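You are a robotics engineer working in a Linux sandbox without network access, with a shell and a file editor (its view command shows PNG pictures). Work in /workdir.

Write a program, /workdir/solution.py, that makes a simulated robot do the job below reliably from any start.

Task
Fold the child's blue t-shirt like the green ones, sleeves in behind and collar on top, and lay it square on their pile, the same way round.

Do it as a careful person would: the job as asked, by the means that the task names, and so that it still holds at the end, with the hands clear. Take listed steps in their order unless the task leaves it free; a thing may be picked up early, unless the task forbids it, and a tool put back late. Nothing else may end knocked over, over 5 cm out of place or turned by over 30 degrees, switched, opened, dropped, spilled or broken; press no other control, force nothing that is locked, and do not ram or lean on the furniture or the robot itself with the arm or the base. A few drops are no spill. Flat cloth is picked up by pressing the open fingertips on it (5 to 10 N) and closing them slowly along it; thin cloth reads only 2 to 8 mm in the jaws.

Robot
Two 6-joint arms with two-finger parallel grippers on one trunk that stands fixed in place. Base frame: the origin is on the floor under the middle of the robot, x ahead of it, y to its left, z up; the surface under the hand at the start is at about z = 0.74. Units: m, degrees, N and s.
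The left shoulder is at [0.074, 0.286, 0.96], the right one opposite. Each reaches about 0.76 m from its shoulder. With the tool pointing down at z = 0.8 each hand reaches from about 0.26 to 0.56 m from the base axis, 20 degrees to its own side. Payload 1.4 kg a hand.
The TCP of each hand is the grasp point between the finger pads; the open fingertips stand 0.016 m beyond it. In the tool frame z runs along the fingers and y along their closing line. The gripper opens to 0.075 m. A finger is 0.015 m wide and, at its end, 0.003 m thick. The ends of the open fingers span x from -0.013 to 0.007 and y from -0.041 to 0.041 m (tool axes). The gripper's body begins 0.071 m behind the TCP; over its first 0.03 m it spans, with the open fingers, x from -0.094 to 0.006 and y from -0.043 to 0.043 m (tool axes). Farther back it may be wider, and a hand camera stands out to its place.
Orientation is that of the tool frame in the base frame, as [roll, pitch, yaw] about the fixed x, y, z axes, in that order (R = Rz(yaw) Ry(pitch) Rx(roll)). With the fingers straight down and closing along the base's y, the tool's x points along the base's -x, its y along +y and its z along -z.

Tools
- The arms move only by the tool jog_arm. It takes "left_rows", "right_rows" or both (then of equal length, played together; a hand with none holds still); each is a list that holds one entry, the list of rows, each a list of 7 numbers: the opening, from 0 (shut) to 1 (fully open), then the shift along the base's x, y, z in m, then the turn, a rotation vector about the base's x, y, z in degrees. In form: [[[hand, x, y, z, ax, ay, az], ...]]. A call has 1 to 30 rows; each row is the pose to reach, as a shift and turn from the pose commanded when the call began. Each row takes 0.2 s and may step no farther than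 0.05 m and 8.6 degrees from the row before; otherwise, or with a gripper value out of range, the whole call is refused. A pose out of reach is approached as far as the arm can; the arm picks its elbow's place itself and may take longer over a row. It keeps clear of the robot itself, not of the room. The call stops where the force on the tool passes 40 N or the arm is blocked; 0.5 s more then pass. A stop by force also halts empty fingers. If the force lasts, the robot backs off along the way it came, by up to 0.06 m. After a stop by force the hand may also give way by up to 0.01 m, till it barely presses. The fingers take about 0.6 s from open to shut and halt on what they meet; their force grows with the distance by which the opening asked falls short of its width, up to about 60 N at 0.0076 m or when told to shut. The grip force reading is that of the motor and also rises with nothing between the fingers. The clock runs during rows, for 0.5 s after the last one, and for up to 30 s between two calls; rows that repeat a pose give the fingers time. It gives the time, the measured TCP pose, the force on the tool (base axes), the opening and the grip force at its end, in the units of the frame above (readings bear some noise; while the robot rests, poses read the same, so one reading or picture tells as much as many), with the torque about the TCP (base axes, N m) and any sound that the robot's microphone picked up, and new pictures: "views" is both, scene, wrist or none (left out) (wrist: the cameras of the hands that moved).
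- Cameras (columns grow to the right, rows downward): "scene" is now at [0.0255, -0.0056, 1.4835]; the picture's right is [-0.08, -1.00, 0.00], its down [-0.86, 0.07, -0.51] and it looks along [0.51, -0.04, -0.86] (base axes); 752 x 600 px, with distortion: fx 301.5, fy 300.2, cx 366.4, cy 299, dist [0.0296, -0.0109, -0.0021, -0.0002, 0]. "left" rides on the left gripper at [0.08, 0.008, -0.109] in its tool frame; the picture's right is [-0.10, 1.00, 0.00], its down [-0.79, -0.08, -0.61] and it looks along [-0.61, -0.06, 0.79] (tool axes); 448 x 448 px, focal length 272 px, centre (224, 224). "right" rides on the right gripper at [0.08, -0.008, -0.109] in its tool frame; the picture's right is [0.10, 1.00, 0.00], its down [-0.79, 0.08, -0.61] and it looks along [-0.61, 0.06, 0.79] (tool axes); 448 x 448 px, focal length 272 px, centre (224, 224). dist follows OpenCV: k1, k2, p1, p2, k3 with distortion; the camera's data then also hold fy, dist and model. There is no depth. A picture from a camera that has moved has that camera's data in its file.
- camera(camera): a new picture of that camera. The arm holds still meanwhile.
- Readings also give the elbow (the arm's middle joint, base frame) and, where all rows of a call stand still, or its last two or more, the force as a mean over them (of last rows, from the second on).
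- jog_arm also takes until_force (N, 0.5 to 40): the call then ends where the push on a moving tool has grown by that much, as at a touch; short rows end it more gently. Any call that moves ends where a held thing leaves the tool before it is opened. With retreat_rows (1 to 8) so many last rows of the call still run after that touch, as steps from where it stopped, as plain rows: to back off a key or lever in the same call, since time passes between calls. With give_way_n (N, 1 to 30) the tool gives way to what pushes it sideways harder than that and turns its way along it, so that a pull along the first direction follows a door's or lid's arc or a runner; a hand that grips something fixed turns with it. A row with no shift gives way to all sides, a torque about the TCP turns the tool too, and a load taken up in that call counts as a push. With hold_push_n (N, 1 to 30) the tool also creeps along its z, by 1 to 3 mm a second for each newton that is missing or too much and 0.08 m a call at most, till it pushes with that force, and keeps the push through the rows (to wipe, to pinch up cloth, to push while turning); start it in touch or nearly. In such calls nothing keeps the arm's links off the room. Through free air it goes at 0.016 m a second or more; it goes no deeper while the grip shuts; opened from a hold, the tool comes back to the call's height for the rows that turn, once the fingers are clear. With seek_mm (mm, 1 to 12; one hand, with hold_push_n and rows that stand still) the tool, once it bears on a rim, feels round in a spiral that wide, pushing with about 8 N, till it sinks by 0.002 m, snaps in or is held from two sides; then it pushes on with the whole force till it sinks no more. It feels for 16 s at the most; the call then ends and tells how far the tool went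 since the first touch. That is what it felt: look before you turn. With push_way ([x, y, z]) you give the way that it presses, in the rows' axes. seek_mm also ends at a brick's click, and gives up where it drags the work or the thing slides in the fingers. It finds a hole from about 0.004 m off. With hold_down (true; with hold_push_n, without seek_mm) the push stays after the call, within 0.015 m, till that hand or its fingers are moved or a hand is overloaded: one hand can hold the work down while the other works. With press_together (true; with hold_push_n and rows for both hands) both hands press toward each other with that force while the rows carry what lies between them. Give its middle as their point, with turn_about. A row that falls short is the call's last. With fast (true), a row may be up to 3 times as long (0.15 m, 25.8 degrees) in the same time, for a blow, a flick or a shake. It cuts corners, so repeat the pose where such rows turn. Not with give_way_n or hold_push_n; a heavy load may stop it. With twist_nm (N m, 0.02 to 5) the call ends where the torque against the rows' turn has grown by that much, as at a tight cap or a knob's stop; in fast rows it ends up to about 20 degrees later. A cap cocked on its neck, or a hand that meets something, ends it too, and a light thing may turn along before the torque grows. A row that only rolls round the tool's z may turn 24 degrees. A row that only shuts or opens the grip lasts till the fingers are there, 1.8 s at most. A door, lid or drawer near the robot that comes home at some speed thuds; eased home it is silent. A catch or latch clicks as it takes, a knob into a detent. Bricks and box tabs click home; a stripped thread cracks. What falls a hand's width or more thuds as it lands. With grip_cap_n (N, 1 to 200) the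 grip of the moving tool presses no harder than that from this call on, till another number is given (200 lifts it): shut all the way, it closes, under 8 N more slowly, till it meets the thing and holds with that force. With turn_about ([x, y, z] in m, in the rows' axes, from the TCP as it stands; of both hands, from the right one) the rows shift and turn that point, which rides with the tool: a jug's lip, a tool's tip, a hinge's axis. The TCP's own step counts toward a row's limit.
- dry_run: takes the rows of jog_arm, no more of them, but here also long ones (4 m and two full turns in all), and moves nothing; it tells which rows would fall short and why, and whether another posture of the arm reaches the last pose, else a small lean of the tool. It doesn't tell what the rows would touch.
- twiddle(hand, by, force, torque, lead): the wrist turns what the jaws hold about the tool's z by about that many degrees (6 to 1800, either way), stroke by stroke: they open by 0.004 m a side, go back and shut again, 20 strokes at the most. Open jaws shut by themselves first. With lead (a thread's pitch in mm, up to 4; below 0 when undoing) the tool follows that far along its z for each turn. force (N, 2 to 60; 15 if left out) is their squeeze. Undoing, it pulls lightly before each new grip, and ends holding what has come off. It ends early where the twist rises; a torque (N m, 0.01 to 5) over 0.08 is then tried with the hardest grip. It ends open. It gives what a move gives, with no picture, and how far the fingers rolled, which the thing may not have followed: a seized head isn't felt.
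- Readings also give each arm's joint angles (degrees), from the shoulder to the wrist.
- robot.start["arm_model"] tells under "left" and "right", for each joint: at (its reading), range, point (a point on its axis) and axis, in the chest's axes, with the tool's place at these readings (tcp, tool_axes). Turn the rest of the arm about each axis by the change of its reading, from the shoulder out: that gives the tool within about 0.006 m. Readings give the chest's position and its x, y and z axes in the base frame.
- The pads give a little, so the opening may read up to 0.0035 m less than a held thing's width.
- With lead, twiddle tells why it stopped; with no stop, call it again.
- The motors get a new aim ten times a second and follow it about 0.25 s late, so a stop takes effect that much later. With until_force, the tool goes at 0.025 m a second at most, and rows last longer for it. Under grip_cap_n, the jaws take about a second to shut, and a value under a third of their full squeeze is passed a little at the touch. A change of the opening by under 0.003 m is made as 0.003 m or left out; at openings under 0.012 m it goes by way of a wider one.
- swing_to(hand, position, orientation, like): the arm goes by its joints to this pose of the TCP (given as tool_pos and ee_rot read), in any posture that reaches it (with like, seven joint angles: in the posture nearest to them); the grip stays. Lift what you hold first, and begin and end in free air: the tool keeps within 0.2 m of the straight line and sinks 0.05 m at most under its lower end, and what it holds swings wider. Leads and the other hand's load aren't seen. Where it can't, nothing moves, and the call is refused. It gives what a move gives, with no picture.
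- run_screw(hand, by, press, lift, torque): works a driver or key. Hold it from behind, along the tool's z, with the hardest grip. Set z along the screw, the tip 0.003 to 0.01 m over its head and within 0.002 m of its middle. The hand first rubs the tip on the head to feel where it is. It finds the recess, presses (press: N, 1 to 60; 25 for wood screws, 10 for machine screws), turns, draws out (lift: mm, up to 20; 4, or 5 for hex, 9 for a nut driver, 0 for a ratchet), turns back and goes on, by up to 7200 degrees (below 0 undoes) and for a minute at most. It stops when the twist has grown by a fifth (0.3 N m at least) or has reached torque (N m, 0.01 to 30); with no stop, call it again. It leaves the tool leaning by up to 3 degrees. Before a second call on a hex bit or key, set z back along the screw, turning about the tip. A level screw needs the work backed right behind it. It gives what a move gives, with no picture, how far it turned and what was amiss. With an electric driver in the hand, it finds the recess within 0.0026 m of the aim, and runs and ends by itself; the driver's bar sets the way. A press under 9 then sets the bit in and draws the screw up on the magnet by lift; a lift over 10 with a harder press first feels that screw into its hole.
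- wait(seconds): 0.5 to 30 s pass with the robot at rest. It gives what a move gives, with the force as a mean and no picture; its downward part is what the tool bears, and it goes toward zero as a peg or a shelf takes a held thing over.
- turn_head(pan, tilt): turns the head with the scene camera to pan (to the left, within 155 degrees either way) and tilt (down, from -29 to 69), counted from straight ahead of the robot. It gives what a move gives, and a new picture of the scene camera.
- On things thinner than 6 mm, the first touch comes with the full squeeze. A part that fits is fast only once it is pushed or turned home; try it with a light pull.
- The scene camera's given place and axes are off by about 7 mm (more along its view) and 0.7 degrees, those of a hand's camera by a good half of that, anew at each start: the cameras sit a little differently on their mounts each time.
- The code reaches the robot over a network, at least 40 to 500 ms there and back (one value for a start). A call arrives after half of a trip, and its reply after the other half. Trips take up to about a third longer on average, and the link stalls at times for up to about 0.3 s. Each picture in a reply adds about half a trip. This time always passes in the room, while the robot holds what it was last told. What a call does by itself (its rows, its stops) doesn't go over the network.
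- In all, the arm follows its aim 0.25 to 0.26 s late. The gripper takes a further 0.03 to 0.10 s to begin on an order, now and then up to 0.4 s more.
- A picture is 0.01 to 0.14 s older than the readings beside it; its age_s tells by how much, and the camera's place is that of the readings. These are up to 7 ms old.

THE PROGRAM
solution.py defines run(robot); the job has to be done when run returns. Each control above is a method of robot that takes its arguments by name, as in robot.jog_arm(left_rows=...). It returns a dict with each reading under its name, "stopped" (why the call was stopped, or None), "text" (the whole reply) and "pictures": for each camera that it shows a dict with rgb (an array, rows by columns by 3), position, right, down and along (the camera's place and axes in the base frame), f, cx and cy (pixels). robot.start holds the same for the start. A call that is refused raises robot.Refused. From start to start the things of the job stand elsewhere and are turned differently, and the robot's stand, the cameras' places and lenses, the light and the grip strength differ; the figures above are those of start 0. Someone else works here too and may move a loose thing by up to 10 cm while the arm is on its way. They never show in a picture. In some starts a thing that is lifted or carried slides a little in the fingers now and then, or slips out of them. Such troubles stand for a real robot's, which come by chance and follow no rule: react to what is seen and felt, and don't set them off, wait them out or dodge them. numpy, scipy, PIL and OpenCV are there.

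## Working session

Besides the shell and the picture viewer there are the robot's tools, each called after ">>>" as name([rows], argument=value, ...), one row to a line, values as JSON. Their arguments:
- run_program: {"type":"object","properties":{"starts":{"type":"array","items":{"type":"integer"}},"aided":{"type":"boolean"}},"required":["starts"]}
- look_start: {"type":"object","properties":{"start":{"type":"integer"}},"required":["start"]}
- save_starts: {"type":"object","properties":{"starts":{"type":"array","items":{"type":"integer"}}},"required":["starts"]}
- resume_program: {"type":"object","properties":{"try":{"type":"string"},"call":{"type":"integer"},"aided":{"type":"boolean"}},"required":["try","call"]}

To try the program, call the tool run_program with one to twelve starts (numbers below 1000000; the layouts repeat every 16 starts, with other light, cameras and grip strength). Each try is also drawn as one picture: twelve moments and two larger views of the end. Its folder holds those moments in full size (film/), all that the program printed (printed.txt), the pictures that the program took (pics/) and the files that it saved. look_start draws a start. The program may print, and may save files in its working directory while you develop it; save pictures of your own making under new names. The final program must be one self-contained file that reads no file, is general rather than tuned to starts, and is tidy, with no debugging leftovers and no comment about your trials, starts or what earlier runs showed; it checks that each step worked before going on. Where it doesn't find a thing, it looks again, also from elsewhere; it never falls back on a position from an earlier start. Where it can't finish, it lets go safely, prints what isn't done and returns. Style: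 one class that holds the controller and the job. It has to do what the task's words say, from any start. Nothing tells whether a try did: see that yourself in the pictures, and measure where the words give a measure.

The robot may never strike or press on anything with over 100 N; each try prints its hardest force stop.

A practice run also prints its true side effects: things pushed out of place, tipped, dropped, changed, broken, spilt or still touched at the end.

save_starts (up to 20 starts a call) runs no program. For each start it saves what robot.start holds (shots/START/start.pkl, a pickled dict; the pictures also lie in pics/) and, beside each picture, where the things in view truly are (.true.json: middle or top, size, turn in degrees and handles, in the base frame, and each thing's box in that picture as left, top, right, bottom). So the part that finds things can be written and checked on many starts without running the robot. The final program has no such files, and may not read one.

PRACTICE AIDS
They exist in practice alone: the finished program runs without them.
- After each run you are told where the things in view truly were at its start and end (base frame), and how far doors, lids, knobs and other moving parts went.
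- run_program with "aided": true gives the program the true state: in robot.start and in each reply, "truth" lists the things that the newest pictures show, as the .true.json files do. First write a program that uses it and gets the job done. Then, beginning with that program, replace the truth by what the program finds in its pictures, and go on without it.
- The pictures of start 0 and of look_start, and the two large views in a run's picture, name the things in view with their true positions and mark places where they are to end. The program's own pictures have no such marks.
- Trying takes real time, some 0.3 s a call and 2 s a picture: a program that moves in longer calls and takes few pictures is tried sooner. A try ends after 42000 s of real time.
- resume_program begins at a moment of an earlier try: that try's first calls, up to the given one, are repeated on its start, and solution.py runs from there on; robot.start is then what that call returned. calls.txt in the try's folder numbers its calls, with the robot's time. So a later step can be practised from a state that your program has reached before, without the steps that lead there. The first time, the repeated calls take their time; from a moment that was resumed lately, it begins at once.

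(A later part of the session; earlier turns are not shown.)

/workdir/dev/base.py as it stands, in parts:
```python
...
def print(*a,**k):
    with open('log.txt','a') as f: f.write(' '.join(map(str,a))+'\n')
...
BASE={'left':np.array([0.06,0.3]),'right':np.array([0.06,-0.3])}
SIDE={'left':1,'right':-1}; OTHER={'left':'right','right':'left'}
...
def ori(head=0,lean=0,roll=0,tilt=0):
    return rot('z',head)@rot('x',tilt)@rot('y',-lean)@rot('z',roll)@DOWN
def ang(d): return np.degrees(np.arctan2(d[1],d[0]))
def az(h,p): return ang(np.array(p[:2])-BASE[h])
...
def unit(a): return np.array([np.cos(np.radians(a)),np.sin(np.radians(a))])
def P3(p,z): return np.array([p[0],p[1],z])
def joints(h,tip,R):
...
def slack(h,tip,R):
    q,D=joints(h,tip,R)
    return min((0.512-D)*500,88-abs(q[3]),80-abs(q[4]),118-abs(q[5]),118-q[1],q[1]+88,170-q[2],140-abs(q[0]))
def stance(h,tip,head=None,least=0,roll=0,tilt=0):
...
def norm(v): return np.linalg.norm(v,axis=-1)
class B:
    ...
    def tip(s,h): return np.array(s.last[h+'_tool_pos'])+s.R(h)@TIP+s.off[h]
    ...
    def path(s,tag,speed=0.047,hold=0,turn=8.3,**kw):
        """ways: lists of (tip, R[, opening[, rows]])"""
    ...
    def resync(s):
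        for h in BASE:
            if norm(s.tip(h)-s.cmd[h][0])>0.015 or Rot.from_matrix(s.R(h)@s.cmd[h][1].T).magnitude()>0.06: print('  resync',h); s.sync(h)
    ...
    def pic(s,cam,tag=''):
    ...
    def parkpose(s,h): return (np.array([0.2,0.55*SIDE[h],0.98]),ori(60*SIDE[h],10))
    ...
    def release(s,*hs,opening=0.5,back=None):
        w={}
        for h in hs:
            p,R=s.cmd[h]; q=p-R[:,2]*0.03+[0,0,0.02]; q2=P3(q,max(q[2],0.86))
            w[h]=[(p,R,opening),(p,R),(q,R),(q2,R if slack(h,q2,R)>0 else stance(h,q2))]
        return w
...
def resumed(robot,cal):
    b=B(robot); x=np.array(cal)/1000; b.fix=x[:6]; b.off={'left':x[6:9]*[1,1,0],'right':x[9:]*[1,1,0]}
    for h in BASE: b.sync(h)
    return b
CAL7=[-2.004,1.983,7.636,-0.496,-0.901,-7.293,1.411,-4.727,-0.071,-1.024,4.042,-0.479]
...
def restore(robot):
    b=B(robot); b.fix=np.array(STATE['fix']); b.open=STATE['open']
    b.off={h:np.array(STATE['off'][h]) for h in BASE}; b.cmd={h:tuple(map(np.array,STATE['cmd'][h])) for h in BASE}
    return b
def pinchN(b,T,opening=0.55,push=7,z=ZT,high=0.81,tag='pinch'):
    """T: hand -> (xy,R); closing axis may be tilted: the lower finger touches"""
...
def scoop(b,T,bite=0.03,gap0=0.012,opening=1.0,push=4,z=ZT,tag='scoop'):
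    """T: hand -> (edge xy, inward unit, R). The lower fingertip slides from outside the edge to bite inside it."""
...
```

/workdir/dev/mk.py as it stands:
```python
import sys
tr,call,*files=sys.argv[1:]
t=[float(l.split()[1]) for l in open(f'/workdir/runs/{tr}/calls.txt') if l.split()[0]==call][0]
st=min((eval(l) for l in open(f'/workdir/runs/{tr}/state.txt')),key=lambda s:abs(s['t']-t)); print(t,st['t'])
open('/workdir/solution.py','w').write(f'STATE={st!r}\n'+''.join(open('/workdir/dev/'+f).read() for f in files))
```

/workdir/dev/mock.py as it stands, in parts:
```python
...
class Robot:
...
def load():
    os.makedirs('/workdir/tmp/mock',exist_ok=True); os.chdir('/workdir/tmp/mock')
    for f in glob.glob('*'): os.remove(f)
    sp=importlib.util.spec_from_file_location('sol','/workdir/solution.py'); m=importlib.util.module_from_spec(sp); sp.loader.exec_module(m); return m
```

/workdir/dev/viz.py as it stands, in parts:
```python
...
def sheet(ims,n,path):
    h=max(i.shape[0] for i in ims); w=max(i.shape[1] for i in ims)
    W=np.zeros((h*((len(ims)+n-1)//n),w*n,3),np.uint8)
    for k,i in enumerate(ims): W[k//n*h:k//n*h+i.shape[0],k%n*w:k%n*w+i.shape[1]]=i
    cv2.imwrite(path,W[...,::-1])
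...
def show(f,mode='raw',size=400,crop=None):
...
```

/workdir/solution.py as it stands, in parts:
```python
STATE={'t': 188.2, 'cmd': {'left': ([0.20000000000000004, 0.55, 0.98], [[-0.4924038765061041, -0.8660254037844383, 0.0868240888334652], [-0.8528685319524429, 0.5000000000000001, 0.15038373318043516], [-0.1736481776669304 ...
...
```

View /workdir/tmp/r.png

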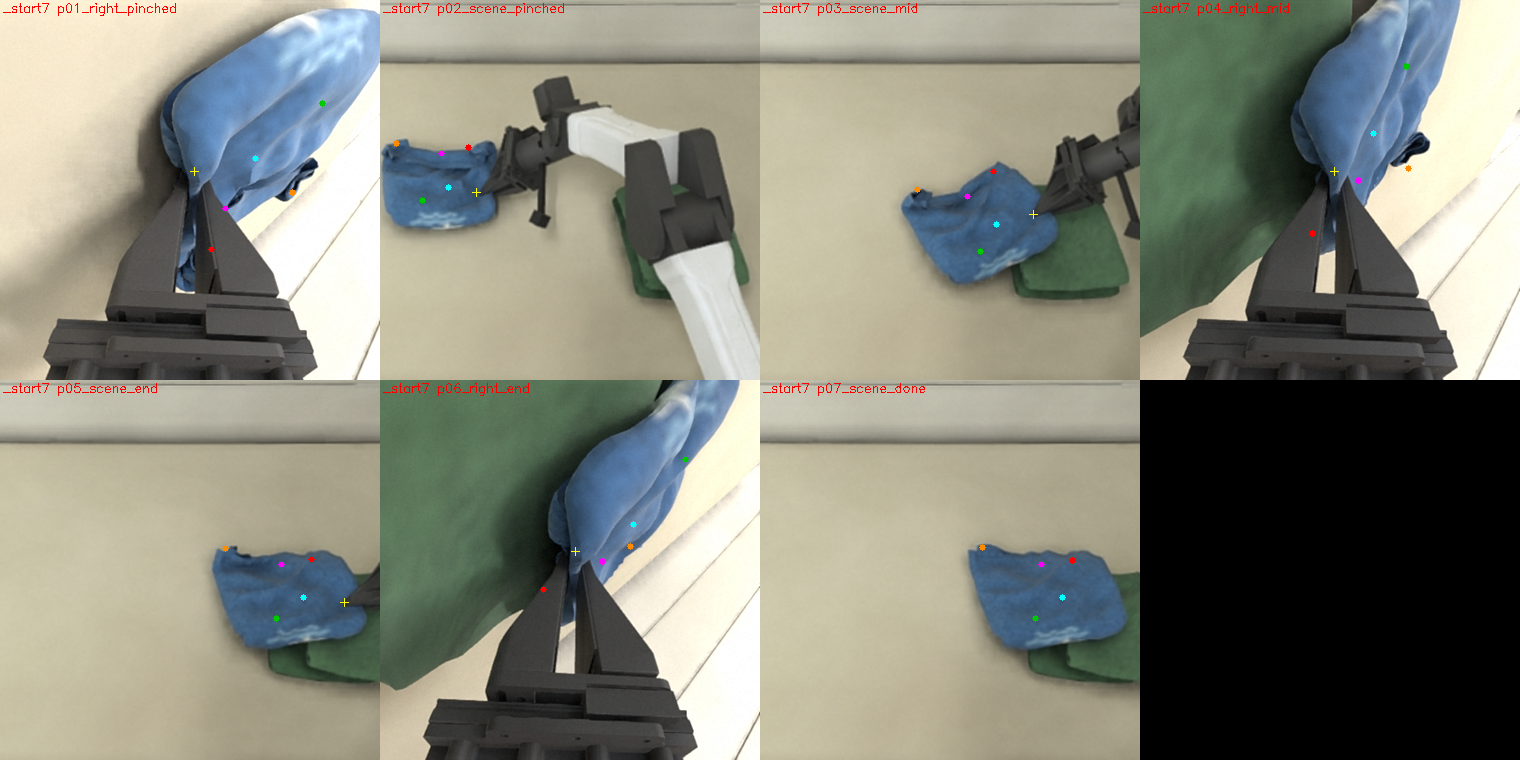

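```bash
cd /workdir; cat > dev/e11.py <<'E'
def run(robot):
    b=restore(robot); h='right'
    def W(t,tilt): t=np.array(t); return (t,stance(h,t,0,tilt=tilt))
    b.path('lift',right=[W([0.565,-0.01,0.78],40),W([0.56,0.02,0.86],35),W([0.54,0.06,0.93],25),W([0.50,0.0,1.0],15)],speed=0.04); b.pic('scene','hang'); b.pic(h,'hang')
    b.path('carry',right=[W([0.487,-0.265,0.99],15)],speed=0.04); b.pic('scene','over')
    b.path('lay',right=[W([0.487,-0.268,0.945],15),W([0.483,-0.32,0.915],25),W([0.48,-0.375,0.865],35)],speed=0.03); b.pic('scene','mid')
    t=np.array([0.476,-0.42,0.792])
    b.path('lay',right=[W([0.477,-0.41,0.82],40),(t,stance(h,t+[0,-0.05,0.04],0,tilt=40))],speed=0.03)
    p,R=b.cmd[h]; up=np.array([0,0,1.])
    q=p+[0,-0.08,0.09]
    b.path('release',right=[(p+up*0.012,R,0.5),(p+up*0.012,R),(p+[0,-0.06,0.018],R),(q,stance(h,q,0,tilt=20)),b.parkpose(h)])
    b.pic('scene','done')
E
cat > dev/sh.py <<'E'
import sys,glob,os; sys.path.insert(0,'/workdir/dev'); import viz
R=sorted(glob.glob('/workdir/runs/*'))[-1]
print(''.join(l[:150].rstrip()+'\n' for l in open(R+'/log.txt') if 'truth' not in l or len(sys.argv)>6))
n,size,x,y,w=map(int,sys.argv[1:6])
viz.sheet([viz.show(f,'raw',size,(x,y,w)) for f in sorted(glob.glob(R+'/p*.pkl'))],n,'/workdir/tmp/r.png')
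E
grep -n "" runs/014_start7/calls.txt | sed -n 70,74p; python3 dev/mk.py 014_start7 72 base.py e11.py
```

```text
70:70 188.2 s jog_arm
71:71 192.1 s jog_arm
72:72 195.2 s jog_arm
73:73 195.4 s camera
74:74 195.7 s camera
195.2 195.2
```

>>> resume_program(try="014_start7", call=72, aided=true)

```text
start 7: the program ran to its end; ended at 209 s after 10 calls; force stops 0; side effects: none; picture: runs/015_start7/film.png
truly, at the start (base frame, m): blue t-shirt middle [0.445, -0.035, 0.766], its own corners (two of the hem, then the upper outer ends) [[0.462, -0.044, 0.741], [0.435, 0.018, 0.741], [0.417, 0.056, 0.745], [0.503, -0.116, 0.741]], the middle of its top edge [0.458, 0.079, 0.741], 24% lying open; folded green t-shirt middle [0.48, -0.357, 0.771], turned -86.0 degrees; folded green t-shirt middle [0.481, -0.352, 0.75], turned -89.0 degrees
truly, at the end (base frame, m): blue t-shirt middle [0.48, -0.328, 0.788], its own corners (two of the hem, then the upper outer ends) [[0.558, -0.404, 0.784], [0.585, -0.188, 0.742], [0.42, -0.235, 0.747], [0.468, -0.357, 0.795]], the middle of its top edge [0.538, -0.339, 0.791], 33% lying open; folded green t-shirt middle [0.48, -0.357, 0.771], turned -86.0 degrees; folded green t-shirt middle [0.481, -0.352, 0.75], turned -89.0 degrees
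```

```bash
cd /workdir; python3 dev/sh.py 3 400 300 90 320 1
```

```text
lift t=198.1 wall=46 | r [ 0.499 -0.001  0.989] e[ -1  -1 -11] F[8 6 3] w6.5
   pic1 truth [[0.531, -0.098, 0.914], [0.628, -0.001, 0.747], [0.473, 0.02, 0.774], [0.499, 0.016, 0.919], [0.55, -0.04, 0.88]] 0.13 1.015 r [0.127 0
   pic2 truth [[0.537, -0.096, 0.912], [0.628, 0.0, 0.746], [0.472, 0.019, 0.774], [0.499, 0.015, 0.919], [0.548, -0.043, 0.88]] 0.14 1.015 r [0.128 0
carry t=200.8 wall=80 | r [ 0.486 -0.268  0.983] e[-1 -3 -7] F[-8  1 -5] w6.5
   pic3 truth [[0.542, -0.347, 0.893], [0.59, -0.198, 0.744], [0.421, -0.235, 0.758], [0.476, -0.253, 0.918], [0.534, -0.292, 0.869]] 0.16 1.01 r [0.1
lay t=203.4 wall=110 | r [ 0.479 -0.381  0.86 ] e[-1 -6 -5] F[-4  2  0] w6.5
   pic4 truth [[0.558, -0.401, 0.791], [0.585, -0.191, 0.744], [0.421, -0.236, 0.747], [0.469, -0.336, 0.814], [0.542, -0.325, 0.794]] 0.29 0.888 r [0
lay t=205.2 wall=139 | r [ 0.477 -0.423  0.791] e[ 1 -3 -1] F[ 3 -4  0] w6.5
release t=208.9 wall=167 | r [ 0.2   -0.553  0.977] e[ 0 -3 -3] F[ 3 -4  4] w37.6
   pic5 truth [[0.558, -0.404, 0.784], [0.585, -0.188, 0.742], [0.42, -0.235, 0.747], [0.468, -0.357, 0.795], [0.538, -0.339, 0.791]] 0.33 0.835
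```

View /workdir/tmp/r.png

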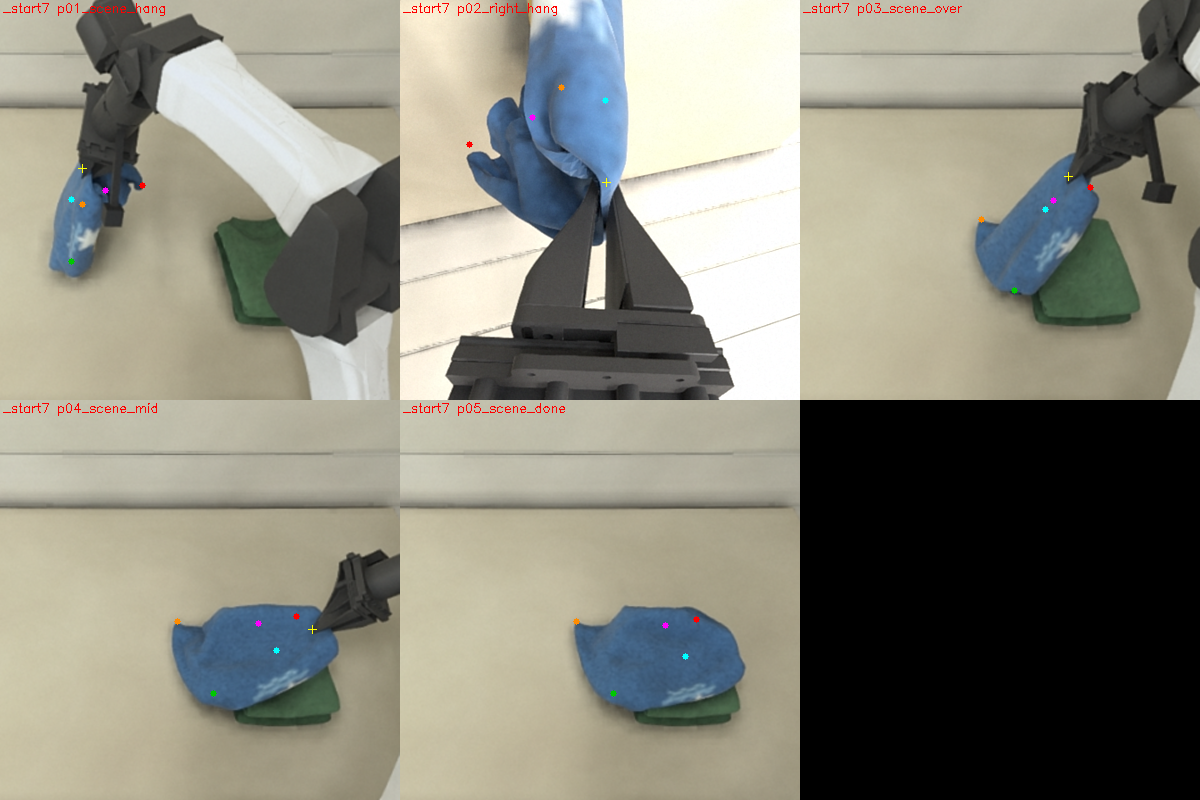

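```bash
cd /workdir; cat > dev/e12.py <<'E'
def run(robot):
    b=restore(robot); h='right'
    p=np.array([0.497,0.048]); R=ori(0,42,-90); print(joints(h,P3(p,0.75),R),slack(h,P3(p+[0.03,0],0.75),R))
    scoop(b,{h:(p,np.array([1.,0]),R)},bite=0.045)
    b.pic(h,'pinched')
    def W(t,hd,l,roll): t=np.array(t); return (t,stance(h,t,hd,l,roll))
    b.path('lift',right=[W([0.535,0.045,0.78],0,42,-90),W([0.55,0.04,0.86],10,40,-100),W([0.56,0.02,0.93],20,30,-110),W([0.53,-0.08,1.0],20,20,-110)],speed=0.04); b.pic('scene','hang'); b.pic(h,'hang')
    b.path('roll',right=[W([0.52,-0.18,1.0],10,20,-20),W([0.56,-0.30,1.0],0,20,50),W([0.585,-0.35,1.0],4,20,90)],speed=0.04); b.pic('scene','over')
    b.path('lay',right=[W([0.585,-0.35,0.955],4,20,90),W([0.52,-0.354,0.915],4,25,90),W([0.465,-0.358,0.86],4,35,90)],speed=0.03); b.pic('scene','mid')
    b.path('lay',right=[W([0.425,-0.361,0.815],4,40,90),W([0.41,-0.362,0.792],4,40,90)],speed=0.03)
    p,R=b.cmd[h]; up=np.array([0,0,1.])
    q=p+[-0.07,0,0.09]
    b.path('release',right=[(p+up*0.012,R,0.5),(p+up*0.012,R),(p+[-0.06,0,0.018],ori(4,33,90)),(q,ori(0,20,70)),b.parkpose(h)])
    b.pic('scene','done')
E
python3 dev/mk.py 012_start7 70 base.py e12.py; cat > dev/chk.py <<'E'
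import sys,pickle,glob; sys.path.insert(0,'/workdir/dev'); import mock,numpy as np
pic=pickle.load(open(sys.argv[1],'rb')); m=mock.load(); r=mock.Robot(int(sys.argv[2]),lambda s,c:pic)
if hasattr(m,'STATE'):
    from scipy.spatial.transform import Rotation as Rot
    for h in ('left','right'):
        p,R=map(np.array,m.STATE['cmd'][h]); r.st[h+'_tool_pos']=list(p-R@m.TIP); r.st[h+'_ee_rot']=list(Rot.from_matrix(R).as_euler('xyz',degrees=True))
    r.start=r.st
m.run(r); print(''.join(l for l in open('log.txt') if '!' in l),'ok',r.st['t'])
E
python3 dev/chk.py /workdir/runs/012_start7/p07_scene_folded.pkl 7
```

```text
188.2 188.2
call 1 right OUT OF REACH (np.float64(-6.5862588899729815), (0.513, 0.048, 0.78), (43.0, 48.0, 95.0, 3.0, -27.0, 125.0))
call 2 right OUT OF REACH (np.float64(-6.658284935394079), (0.507, 0.043, 0.755), (43.0, 50.0, 98.0, -2.0, -27.0, 125.0))
call 3 right OUT OF REACH (np.float64(-2.0652650931577483), (0.536, 0.044, 0.748), (42.0, 55.0, 97.0, -14.0, -31.0, 120.0))
 ok 25.700000000000003
```

```bash
cd /workdir; cat > dev/e12.py <<'E'
def run(robot):
    b=restore(robot); h='right'
    p=np.array([0.497,0.048]); R=ori(0,42,90); print(joints(h,P3(p,0.75),R),slack(h,P3(p+[0.03,0],0.75),R))
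    scoop(b,{h:(p,np.array([1.,0]),R)},bite=0.045)
    b.pic(h,'pinched')
    def W(t,hd,l,roll): t=np.array(t); return (t,stance(h,t,hd,l,roll))
    b.path('lift',right=[W([0.535,0.045,0.78],0,42,90),W([0.55,0.04,0.86],10,40,80),W([0.56,0.02,0.93],20,30,70),W([0.53,-0.08,1.0],20,20,70)],speed=0.04); b.pic('scene','hang'); b.pic(h,'hang')
    b.path('roll',right=[W([0.52,-0.18,1.0],10,20,0),W([0.56,-0.30,1.0],0,20,-60),W([0.585,-0.35,1.0],4,20,-90)],speed=0.04); b.pic('scene','over')
    b.path('lay',right=[W([0.585,-0.35,0.955],4,20,-90),W([0.52,-0.354,0.915],4,25,-90),W([0.465,-0.358,0.86],4,35,-90)],speed=0.03); b.pic('scene','mid')
    b.path('lay',right=[W([0.425,-0.361,0.815],4,40,-90),W([0.41,-0.362,0.792],4,40,-90)],speed=0.03)
    p,R=b.cmd[h]; up=np.array([0,0,1.])
    q=p+[-0.07,0,0.09]
    b.path('release',right=[(p+up*0.012,R,0.5),(p+up*0.012,R),(p+[-0.06,0,0.018],ori(4,33,-90)),(q,ori(0,20,-70)),b.parkpose(h)])
    b.pic('scene','done')
E
python3 dev/mk.py 012_start7 70 base.py e12.py; python3 dev/chk.py /workdir/runs/012_start7/p07_scene_folded.pkl 7
```

```text
188.2 188.2
 ok 24.1
```

>>> resume_program(try="012_start7", call=70, aided=true)

```text
start 7: the program ran to its end; ended at 214 s after 13 calls; force stops 0; side effects: none; picture: runs/016_start7/film.png
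truly, at the start (base frame, m): blue t-shirt middle [0.445, -0.035, 0.766], its own corners (two of the hem, then the upper outer ends) [[0.462, -0.044, 0.741], [0.435, 0.018, 0.741], [0.417, 0.056, 0.745], [0.503, -0.116, 0.741]], the middle of its top edge [0.458, 0.079, 0.741], 24% lying open; folded green t-shirt middle [0.48, -0.357, 0.771], turned -86.0 degrees; folded green t-shirt middle [0.481, -0.352, 0.75], turned -89.0 degrees
truly, at the end (base frame, m): blue t-shirt middle [0.483, -0.366, 0.803], its own corners (two of the hem, then the upper outer ends) [[0.556, -0.285, 0.783], [0.553, -0.351, 0.783], [0.442, -0.408, 0.794], [0.462, -0.366, 0.794]], the middle of its top edge [0.572, -0.339, 0.816], 22% lying open; folded green t-shirt middle [0.48, -0.357, 0.771], turned -86.0 degrees; folded green t-shirt middle [0.481, -0.352, 0.75], turned -89.0 degrees
```

```bash
cd /workdir; python3 dev/sh.py 3 400 300 90 320 1
```

```text
(array([ 50.999,  61.448,  75.032,  13.982, -31.333, -47.458]), np.float64(0.4441901576029802)) 24.931693601245865
over t=193.9 wall=4 | r [0.514 0.047 0.779] e[ 1 -1 -1] F[1 2 1] w74.9
scoop t=197.0 wall=29 | r [0.549 0.049 0.755] e[13  6 23] F[0 2 4] w8.7
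   pic1 truth [[0.681, -0.001, 0.766], [0.692, 0.132, 0.769], [0.556, 0.078, 0.767], [0.592, 0.033, 0.755], [0.678, 0.048, 0.742]] 0.25 0.788 r [0.142
lift t=200.2 wall=63 | r [ 0.53  -0.083  0.989] e[  0  -3 -11] F[ 2  0 -1] w8.4
   pic2 truth [[0.561, -0.135, 0.768], [0.535, 0.01, 0.794], [0.528, -0.046, 0.981], [0.546, -0.087, 0.946], [0.54, -0.066, 0.832]] 0.12 1.024 r [0.23
   pic3 truth [[0.561, -0.138, 0.769], [0.538, 0.0, 0.792], [0.527, -0.046, 0.98], [0.545, -0.087, 0.946], [0.535, -0.069, 0.831]] 0.12 1.024 r [0.229
roll t=206.2 wall=127 | r [ 0.584 -0.353  0.996] e[-1 -3 -4] F[12 -2  3] w8.0
   pic4 truth [[0.555, -0.284, 0.783], [0.553, -0.351, 0.783], [0.572, -0.391, 0.971], [0.585, -0.352, 0.952], [0.603, -0.344, 0.844]] 0.12 1.027 r [0
lay t=208.9 wall=158 | r [ 0.463 -0.361  0.854] e[-2 -3 -6] F[ 6 -3 -1] w8.0
   pic5 truth [[0.556, -0.285, 0.783], [0.553, -0.351, 0.783], [0.47, -0.401, 0.829], [0.487, -0.359, 0.819], [0.587, -0.345, 0.796]] 0.19 0.882 r [0.
lay t=210.7 wall=181 | r [ 0.415 -0.367  0.791] e[ 5 -5 -1] F[1 2 3] w8.0
release t=214.0 wall=198 | r [ 0.202 -0.551  0.977] e[ 2 -1 -3] F[-2  5 -4] w36.9
   pic6 truth [[0.556, -0.285, 0.783], [0.553, -0.351, 0.783], [0.442, -0.408, 0.794], [0.462, -0.366, 0.794], [0.572, -0.339, 0.816]] 0.22 0.832
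```

View /workdir/tmp/r.png

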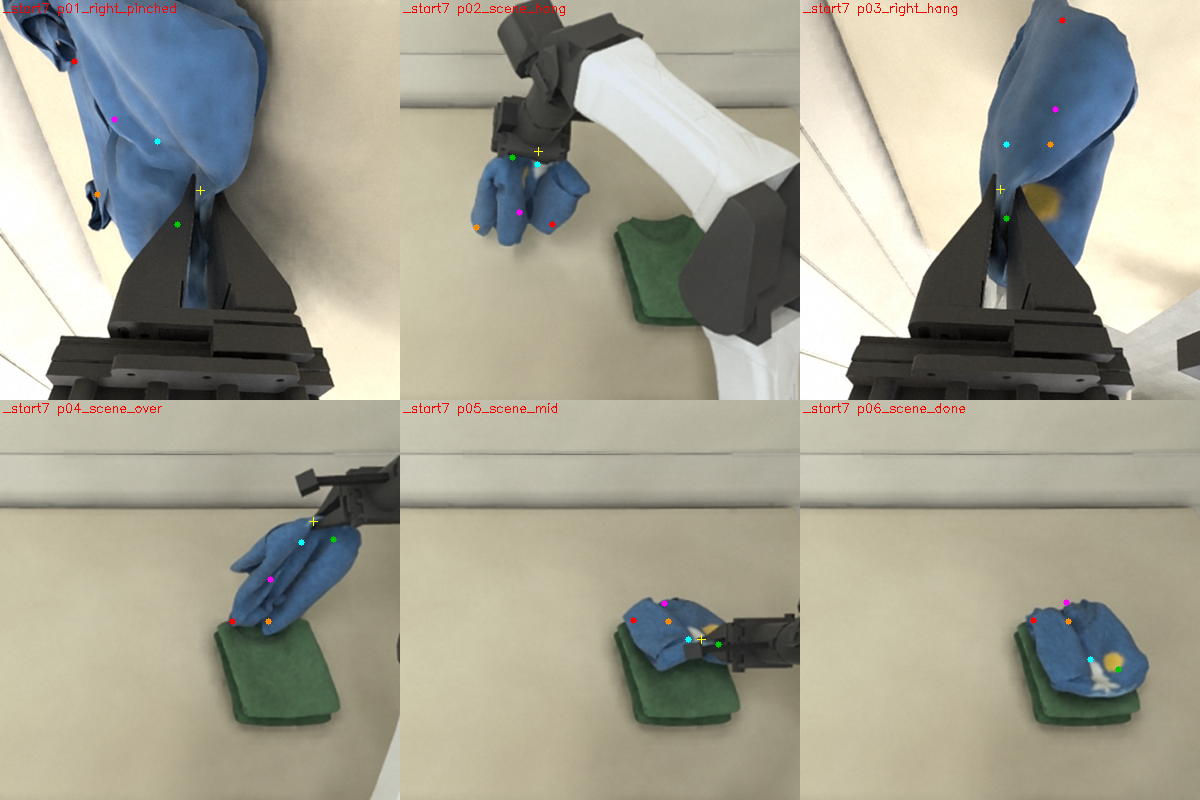

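```bash
cd /workdir; python3 - <<'E'
import json,sys,numpy as np
sys.path.insert(0,'dev'); from base import *
import builtins; P=builtins.print
for s in range(16):
    T=json.load(open(f'shots/{s}/pics/000_scene.true.json'))['things']
    G=[t for t in T if 'green' in t['name']]
    if not G: P(s,'none'); continue
    g=max(G,key=lambda t:t['centre'][2]); c=np.array(g['centre'][:2]); v=unit(g['yaw']+90); u=np.array([-v[1],v[0]])
    if s==5 and v[1]<0: v=-v; u=-u
    r=lambda h,a,b:norm(c+u*a+v*b-BASE[h])
    P(s,c,'collar dir',round(ang(v)),'L near-left %.2f far-left %.2f | R near-right %.2f far-right %.2f'%(r('left',.075,-.10),r('left',.075,.11),r('right',-.075,-.10),r('right',-.075,.11)),[ (np.round(t['centre'][:2],3).tolist(),t['yaw'],t['size']) for t in G if t is not g])
for z in (0.76,0.8,0.9,1.0):
  P(z,[(l,max([r for r in np.arange(0.3,0.9,0.005) if slack('right',np.array([0.06+r,-0.3,z]),ori(0,l,0))>1],default=0).round(3)) for l in (30,45,60,70,80,90)].__repr__().replace('np.float64',''))
E
```

```text
0 [ 0.497 -0.509] collar dir 14 L near-left 0.83 far-left 0.88 | R near-right 0.47 far-right 0.62 [([0.496, -0.5], -78.0, [0.189, 0.229, 0.021])]
1 [ 0.137 -0.625] collar dir -44 L near-left 0.80 far-left 0.97 | R near-right 0.31 far-right 0.47 [([0.138, -0.622], -137.0, [0.189, 0.229, 0.021])]
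2 [ 0.497 -0.482] collar dir 9 L near-left 0.79 far-left 0.87 | R near-right 0.44 far-right 0.61 [([0.497, -0.474], -84.0, [0.189, 0.229, 0.021])]
3 [ 0.537 -0.32 ] collar dir -6 L near-left 0.66 far-left 0.81 | R near-right 0.38 far-right 0.59 [([0.536, -0.322], -98.0, [0.189, 0.229, 0.021])]
4 [ 0.49  -0.297] collar dir -3 L near-left 0.62 far-left 0.76 | R near-right 0.33 far-right 0.54 [([0.488, -0.296], -96.0, [0.189, 0.229, 0.021])]
5 none
6 [ 0.505 -0.413] collar dir -18 L near-left 0.72 far-left 0.89 | R near-right 0.36 far-right 0.57 [([0.503, -0.409], -110.0, [0.189, 0.229, 0.021])]
7 [ 0.48  -0.357] collar dir 4 L near-left 0.67 far-left 0.78 | R near-right 0.35 far-right 0.55 [([0.481, -0.352], -89.0, [0.189, 0.229, 0.021])]
8 [ 0.503 -0.494] collar dir -2 L near-left 0.79 far-left 0.91 | R near-right 0.43 far-right 0.61 [([0.501, -0.493], -94.0, [0.189, 0.229, 0.021])]
9 [ 0.462 -0.37 ] collar dir 4 L near-left 0.67 far-left 0.78 | R near-right 0.34 far-right 0.53 [([0.462, -0.365], -89.0, [0.189, 0.229, 0.021])]
10 [ 0.451 -0.463] collar dir 5 L near-left 0.75 far-left 0.84 | R near-right 0.39 far-right 0.56 [([0.451, -0.457], -87.0, [0.189, 0.229, 0.021])]
11 [ 0.421 -0.469] collar dir 2 L near-left 0.74 far-left 0.83 | R near-right 0.36 far-right 0.53 [([0.419, -0.465], -90.0, [0.189, 0.229, 0.021])]
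12 [ 0.536 -0.441] collar dir -27 L near-left 0.76 far-left 0.95 | R near-right 0.39 far-right 0.60 [([0.534, -0.432], -120.0, [0.189, 0.229, 0.021])]
13 [ 0.538 -0.224] collar dir 24 L near-left 0.61 far-left 0.68 | R near-right 0.42 far-right 0.61 [([0.535, -0.222], -69.0, [0.189, 0.229, 0.021])]
14 [ 0.424 -0.464] collar dir 13 L near-left 0.76 far-left 0.81 | R near-right 0.38 far-right 0.53 [([0.423, -0.455], -80.0, [0.189, 0.229, 0.021])]
15 [ 0.498 -0.471] collar dir 18 L near-left 0.80 far-left 0.84 | R near-right 0.46 far-right 0.60 [([0.496, -0.465], -74.0, [0.189, 0.229, 0.021])]
0.76 [(30, (0.62)), (45, (0.68)), (60, (0.73)), (70, (0.75)), (80, (0.76)), (90, (0.76))]
0.8 [(30, (0.615)), (45, (0.675)), (60, (0.73)), (70, (0.755)), (80, (0.765)), (90, (0.77))]
0.9 [(30, (0.585)), (45, (0.655)), (60, (0.72)), (70, (0.75)), (80, (0.77)), (90, (0.785))]
1.0 [(30, (0.535)), (45, (0.615)), (60, (0.685)), (70, (0.725)), (80, (0.755)), (90, (0.775))]
```

```bash
cd /workdir; python3 - <<'E'
import sys,numpy as np
sys.path.insert(0,'dev'); from base import *
import builtins; P=builtins.print
for z in (1.1,1.14,1.18,1.22,1.26):
  P(z,[(l,float(max([r for r in np.arange(0.3,0.9,0.005) if slack('right',np.array([0.06+r,-0.3,z]),ori(0,l,0))>1],default=0).round(3))) for l in (45,55,65,75,85,95)])
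E
cat >> dev/base.py <<'E'
def hp(h,x,y,z,least=0,head=None):
    p=np.array([x,y,z]); return (p,stance(h,p,az(h,p)*0.7 if head is None else head,least))
def both(b,tag,yc,d,pts,**kw):
    return b.path(tag,**{h:[hp(h,x,yc+SIDE[h]*d/2,z,l) for x,z,l in pts] for h in BASE},**kw)
def taut(b,yc,d,pt,dmax=0.56,lag=0.022,step=0.03):
    while d<dmax:
        m=b.tip('left')[1]-b.tip('right')[1]; print('   gap',round(d,3),round(m,3))
        if d-m>lag: return m+0.004
        d+=step; both(b,'wider',yc,d,[pt])
    return d
E
cat > dev/e13.py <<'E'
def run(robot):
    b=resumed(robot,CAL7); yc=0.05
    P={'left':np.array([0.652,0.16]),'right':np.array([0.654,-0.068])}
    pinchN(b,{h:(P[h],stance(h,P3(P[h],0.80),az(h,P[h])*0.7)) for h in BASE},0.4)
    for h in BASE: b.pic(h,'pinched')
    d=0.23
    both(b,'lift',yc,d,[(0.64,0.82,40),(0.55,1.0,45),(0.47,1.17,55)])
    d=taut(b,yc,d,(0.47,1.17,55))
    both(b,'set',yc,d,[(0.47,1.17,55)]); b.pic('scene','taut')
    both(b,'drag',yc,d,[(0.58,1.17,60),(0.68,1.155,70),(0.68,1.11,65),(0.55,0.95,42),(0.42,0.83,25),(0.33,0.78,12),(0.30,0.756,10)])
    for h in BASE: b.pic(h,'down')
    w=b.release('left','right',opening=0.4); b.path('release',**{h:w[h]+[b.parkpose(h)] for h in w}); b.resync()
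    b.pic('scene','laid')
E
cat dev/base.py dev/e13.py > solution.py; python3 dev/chk.py /workdir/runs/012_start7/p07_scene_folded.pkl 7
```

```text
1.1 [(45, 0.54), (55, 0.6), (65, 0.655), (75, 0.7), (85, 0.735), (95, 0.76)]
1.14 [(45, 0.5), (55, 0.565), (65, 0.625), (75, 0.675), (85, 0.72), (95, 0.745)]
1.18 [(45, 0.445), (55, 0.52), (65, 0.59), (75, 0.645), (85, 0.695), (95, 0.725)]
1.22 [(45, 0.345), (55, 0.46), (65, 0.54), (75, 0.61), (85, 0.665), (95, 0.705)]
 ok 28.499999999999996Traceback (most recent call last):
  File "<stdin>", line 5, in <module>
AttributeError: 'int' object has no attribute 'round'
```

>>> resume_program(try="007_start7", call=29, aided=true)

```text
start 7: the program ran to its end; ended at 97 s after 15 calls; force stops 0; side effects: none; picture: runs/017_start7/film.png
truly, at the start (base frame, m): blue t-shirt middle [0.445, -0.035, 0.766], its own corners (two of the hem, then the upper outer ends) [[0.462, -0.044, 0.741], [0.435, 0.018, 0.741], [0.417, 0.056, 0.745], [0.503, -0.116, 0.741]], the middle of its top edge [0.458, 0.079, 0.741], 24% lying open; folded green t-shirt middle [0.48, -0.357, 0.771], turned -86.0 degrees; folded green t-shirt middle [0.481, -0.352, 0.75], turned -89.0 degrees
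truly, at the end (base frame, m): blue t-shirt middle [0.401, 0.044, 0.746], its own corners (two of the hem, then the upper outer ends) [[0.611, -0.098, 0.742], [0.592, 0.192, 0.742], [0.351, 0.208, 0.756], [0.326, -0.156, 0.754]], the middle of its top edge [0.32, 0.053, 0.746], 80% lying open; folded green t-shirt middle [0.48, -0.357, 0.771], turned -86.0 degrees; folded green t-shirt middle [0.481, -0.352, 0.75], turned -89.0 degrees
```

```bash
cd /workdir; python3 dev/sh.py 3 400 210 90 320 1
```

```text
over t=76.7 wall=5 | l [0.656 0.161 0.762] e[4 1 4] F[ 8 -1  1] w30.0 | r [ 0.653 -0.071  0.758] e[-1 -3  0] F[2 1 1] w30.0
pinch t=79.6 wall=31 | l [0.661 0.16  0.745] e[24 -4 24] F[3 0 2] w3.4 | r [ 0.664 -0.067  0.749] e[25  7 30] F[-6 -2  4] w3.0
   pic1 truth [[0.288, -0.118, 0.751], [0.295, 0.169, 0.742], [0.565, 0.172, 0.741], [0.609, -0.134, 0.745], [0.699, 0.064, 0.742]] 0.85 0.768 l [0.46
   pic2 truth [[0.288, -0.118, 0.751], [0.295, 0.169, 0.742], [0.565, 0.172, 0.741], [0.609, -0.134, 0.745], [0.699, 0.064, 0.742]] 0.85 0.768 l [0.46
lift t=83.3 wall=61 | l [0.473 0.173 1.167] e[ 3  8 -3] F[ 2 -2  0] w2.3 | r [ 0.472 -0.068  1.167] e[ 2 -3 -3] F[-5 -5 -7] w3.0
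   gap 0.23 0.241
wider t=84.2 wall=66 | l [0.474 0.181 1.168] e[ 4  1 -2] F[-1 -2 -2] w2.3 | r [ 0.471 -0.079  1.166] e[ 1  1 -4] F[3 3 4] w3.0
   gap 0.26 0.26
wider t=85.1 wall=71 | l [0.472 0.188 1.168] e[ 2 -7 -2] F[-4 -3 -8] w2.3 | r [ 0.469 -0.086  1.166] e[-1  9 -4] F[6 6 6] w3.0
   gap 0.29 0.274
wider t=86.2 wall=76 | l [0.471 0.194 1.168] e[  1 -16  -2] F[ 0 -4  0] w2.3 | r [ 0.468 -0.091  1.166] e[-2 19 -4] F[-2  1 -5] w3.4
   gap 0.32 0.285
set t=87.0 wall=80 | l [0.47  0.188 1.169] e[ 0 -7 -1] F[-3  0 -5] w2.3 | r [ 0.467 -0.085  1.168] e[-3  9 -2] F[-5 -1 -7] w3.0
   pic3 truth [[0.43, -0.101, 0.795], [0.442, 0.189, 0.8], [0.481, 0.215, 1.077], [0.476, -0.108, 1.088], [0.489, 0.065, 1.175]] 0.19 1.2 l [0.475 0.3
drag t=92.0 wall=108 | l [0.309 0.184 0.761] e[  9 -10   5] F[ 3 -2  1] w2.3 | r [ 0.307 -0.082  0.756] e[ 7 13  0] F[1 2 3] w3.0
   pic4 truth [[0.609, -0.097, 0.742], [0.595, 0.192, 0.742], [0.363, 0.201, 0.76], [0.345, -0.125, 0.765], [0.332, 0.063, 0.758]] 0.77 0.775 l [0.412
   pic5 truth [[0.609, -0.097, 0.742], [0.595, 0.192, 0.742], [0.363, 0.201, 0.76], [0.345, -0.125, 0.765], [0.331, 0.063, 0.757]] 0.77 0.774 l [0.412
release t=96.9 wall=129 | l [0.203 0.552 0.982] e[3 2 2] F[ 0 -1  0] w30.0 | r [ 0.201 -0.553  0.977] e[ 1 -3 -3] F[-3  5 -3] w30.0
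   pic6 truth [[0.611, -0.098, 0.742], [0.592, 0.192, 0.742], [0.351, 0.208, 0.756], [0.326, -0.156, 0.754], [0.32, 0.053, 0.746]] 0.8 0.767
```

View /workdir/tmp/r.png

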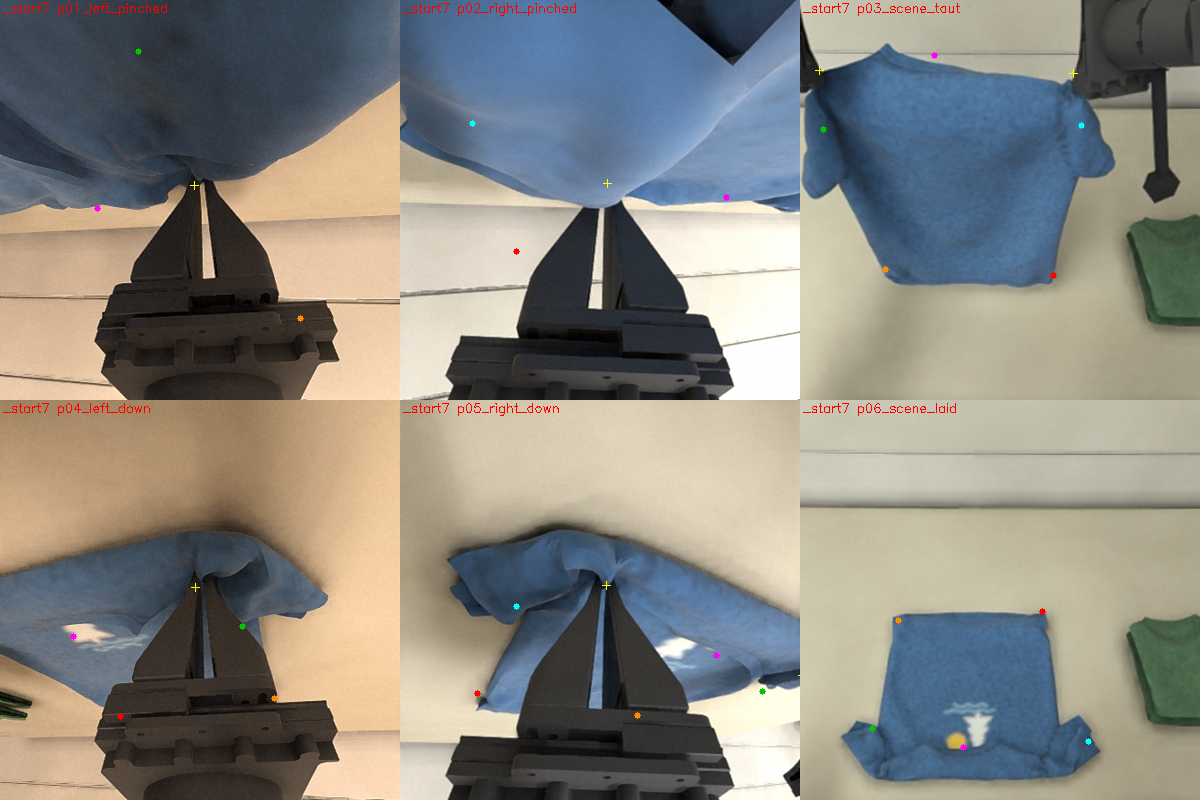

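```bash
cd /workdir; cat >> dev/base.py <<'E'
def hq(h,x,y,z,least=0,k=0.0):
    p=np.array([x,y,z]); return (p,stance(h,p,az(h,p)*k,least,roll=-90*SIDE[h]))
def both2(b,tag,yc,d,pts,**kw):
    return b.path(tag,**{h:[hq(h,p[0],yc+SIDE[h]*d/2,p[1],p[2],0.5*min(1,max(0,(p[0]-0.4)/0.2)))+tuple(p[3:]) for p in pts] for h in BASE},**kw)
def taut2(b,yc,d,pt,dmax=0.56,lag=0.022,step=0.03):
    while d<dmax:
        m=b.tip('left')[1]-b.tip('right')[1]; print('   gap',round(d,3),round(m,3))
        if d-m>lag: return m+0.004
        d+=step; both2(b,'wider',yc,d,[pt])
    return d
E
cat > dev/e14.py <<'E'
def run(robot):
    b=resumed(robot,CAL7); yc=0.04
    P={'left':np.array([0.288,0.152]),'right':np.array([0.280,-0.102])}
    scoop(b,{h:(P[h],np.array([1.,0]),ori(0,22,-90*SIDE[h])) for h in BASE},bite=0.018,opening=0.55,push=6)
    for h in BASE: b.pic(h,'pinched')
    d=0.25
    both2(b,'lift',yc,d,[(0.32,0.80,20),(0.40,1.0,30),(0.36,1.19,50)])
    d=taut2(b,yc,d,(0.36,1.19,50))
    both2(b,'set',yc,d,[(0.36,1.19,50)]); b.pic('scene','taut')
    both2(b,'away',yc,d,[(0.26,1.19,50),(0.26,1.14,45),(0.42,0.99,30),(0.56,0.86,30),(0.66,0.785,45),(0.69,0.765,50)])
    for h in BASE: b.pic(h,'down')
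    both2(b,'release',yc,d,[(0.69,0.768,50,0.2,2),(0.73,0.765,60),(0.72,0.82,60),(0.6,0.9,45)])
    b.path('park',**{h:[b.parkpose(h)] for h in BASE}); b.resync()
    b.pic('scene','laid')
E
cat dev/base.py dev/e14.py > solution.py; python3 dev/chk.py /workdir/runs/012_start7/p07_scene_folded.pkl 7
```

```text
 ok 32.599999999999994
```

>>> resume_program(try="007_start7", call=29, aided=true)

```text
start 7: the program ran to its end; ended at 109 s after 24 calls; force stops 0; side effects: none; picture: runs/018_start7/film.png
truly, at the start (base frame, m): blue t-shirt middle [0.445, -0.035, 0.766], its own corners (two of the hem, then the upper outer ends) [[0.462, -0.044, 0.741], [0.435, 0.018, 0.741], [0.417, 0.056, 0.745], [0.503, -0.116, 0.741]], the middle of its top edge [0.458, 0.079, 0.741], 24% lying open; folded green t-shirt middle [0.48, -0.357, 0.771], turned -86.0 degrees; folded green t-shirt middle [0.481, -0.352, 0.75], turned -89.0 degrees
truly, at the end (base frame, m): blue t-shirt middle [0.435, 0.338, 0.758], its own corners (two of the hem, then the upper outer ends) [[0.493, 0.392, 0.75], [0.671, 0.368, 0.748], [0.371, 0.382, 0.766], [0.311, 0.225, 0.743]], the middle of its top edge [0.418, 0.384, 0.741], 37% lying open; folded green t-shirt middle [0.48, -0.357, 0.771], turned -86.0 degrees; folded green t-shirt middle [0.481, -0.352, 0.75], turned -89.0 degrees
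```

```bash
cd /workdir; python3 dev/sh.py 3 400 210 90 320 1
```

```text
over t=78.1 wall=5 | l [0.3   0.154 0.766] e[5 2 3] F[1 0 3] w41.0 | r [ 0.286 -0.106  0.759] e[-1 -4 -4] F[0 0 2] w41.0
scoop t=81.2 wall=33 | l [0.311 0.157 0.741] e[10  2  6] F[ 0 -1  2] w1.9 | r [ 0.268 -0.107  0.744] e[-26   0   9] F[-15   2  27] w0.0
   pic1 truth [[0.276, -0.114, 0.749], [0.304, 0.169, 0.74], [0.553, 0.172, 0.741], [0.592, -0.136, 0.746], [0.688, 0.066, 0.743]] 0.83 0.77 l [0.274
   pic2 truth [[0.276, -0.114, 0.749], [0.304, 0.169, 0.74], [0.553, 0.172, 0.741], [0.592, -0.136, 0.746], [0.688, 0.066, 0.743]] 0.83 0.77 l [0.274
lift t=84.9 wall=63 | l [0.365 0.167 1.187] e[ 5  2 -3] F[ 3 -3  4] w1.9 | r [ 0.36  -0.089  1.184] e[ 0 -4 -6] F[-1 -6 -7] w0.0
   gap 0.25 0.257
wider t=85.8 wall=68 | l [0.363 0.182 1.188] e[ 3  2 -2] F[ 0 -3  3] w1.9 | r [ 0.359 -0.103  1.184] e[-1 -3 -6] F[1 5 6] w0.0
   gap 0.28 0.285
wider t=86.7 wall=72 | l [0.362 0.197 1.188] e[ 2  2 -2] F[ 1 -3  2] w1.9 | r [ 0.359 -0.117  1.186] e[-1 -2 -4] F[1 5 6] w0.0
   gap 0.31 0.314
wider t=87.6 wall=78 | l [0.361 0.212 1.187] e[ 1  2 -3] F[-1 -1  0] w1.9 | r [ 0.36  -0.132  1.187] e[ 0 -2 -3] F[0 1 2] w0.0
   gap 0.34 0.344
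wider t=88.5 wall=83 | l [0.362 0.226 1.187] e[ 2  1 -3] F[-1 -2  2] w1.9 | r [ 0.36  -0.148  1.187] e[ 0 -3 -3] F[0 3 3] w0.0
   gap 0.37 0.374
wider t=89.3 wall=87 | l [0.362 0.242 1.188] e[ 2  2 -2] F[ 0 -2  3] w1.9 | r [ 0.36  -0.161  1.185] e[ 0 -1 -5] F[0 5 6] w0.0
   gap 0.4 0.403
wider t=90.2 wall=92 | l [0.362 0.256 1.188] e[ 2  1 -2] F[ 1 -3  3] w1.9 | r [ 0.362 -0.177  1.187] e[ 2 -2 -3] F[0 3 3] w0.0
   gap 0.43 0.433
wider t=91.1 wall=99 | l [0.363 0.272 1.187] e[ 3  2 -3] F[ 0 -1  2] w1.9 | r [ 0.36  -0.194  1.185] e[ 0 -4 -5] F[2 5 4] w0.0
   gap 0.46 0.465
wider t=92.0 wall=105 | l [0.363 0.287 1.187] e[ 3  2 -3] F[ 0 -3 -2] w1.9 | r [ 0.359 -0.208  1.184] e[-1 -3 -6] F[-2  1 -2] w0.0
   gap 0.49 0.495
wider t=92.9 wall=110 | l [0.363 0.302 1.185] e[ 3  2 -5] F[ 1 -2  2] w1.9 | r [ 0.359 -0.223  1.184] e[-1 -3 -6] F[1 3 4] w0.0
   gap 0.52 0.525
wider t=93.8 wall=115 | l [0.364 0.316 1.186] e[ 4  1 -4] F[ 0 -2  2] w1.9 | r [ 0.359 -0.236  1.185] e[-1 -1 -5] F[1 2 4] w0.0
   gap 0.55 0.552
wider t=94.7 wall=120 | l [0.363 0.33  1.186] e[ 3  0 -4] F[ 0 -1  1] w1.9 | r [ 0.359 -0.253  1.185] e[-1 -3 -5] F[ 0  1 -1] w0.0
set t=95.6 wall=124 | l [0.363 0.331 1.186] e[ 3  1 -4] F[ 0 -1  1] w1.9 | r [ 0.359 -0.253  1.185] e[-1 -3 -5] F[0 1 1] w0.0
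   pic3 truth [[0.38, 0.404, 0.926], [0.35, 0.361, 1.174], [0.322, 0.36, 0.838], [0.286, 0.212, 0.746], [0.436, 0.337, 0.752]] 0.22 1.194 l [0.271 0.0
away t=100.4 wall=167 | l [0.691 0.334 0.766] e[1 4 1] F[0 0 1] w1.9 | r [ 0.69  -0.253  0.763] e[ 0 -3 -2] F[-8  0  3] w0.0
   pic4 truth [[0.495, 0.392, 0.749], [0.677, 0.369, 0.764], [0.373, 0.383, 0.767], [0.311, 0.225, 0.743], [0.419, 0.384, 0.741]] 0.37 0.79 l [0.205 0
   pic5 truth [[0.495, 0.392, 0.749], [0.677, 0.369, 0.764], [0.373, 0.383, 0.767], [0.311, 0.225, 0.743], [0.419, 0.384, 0.741]] 0.37 0.79 l [0.205 0
release t=103.9 wall=191 | l [0.607 0.334 0.903] e[7 4 3] F[-1  0 -1] w14.8 | r [ 0.601 -0.255  0.895] e[ 1 -5 -5] F[-1  0 -4] w14.8
park t=108.5 wall=195 | l [0.204 0.554 0.979] e[ 4  4 -1] F[-2 -4 -2] w14.8 | r [ 0.201 -0.553  0.977] e[ 1 -3 -3] F[-3  5 -4] w14.8
   pic6 truth [[0.493, 0.392, 0.75], [0.671, 0.368, 0.748], [0.371, 0.382, 0.766], [0.311, 0.225, 0.743], [0.418, 0.384, 0.741]] 0.37 0.79
```

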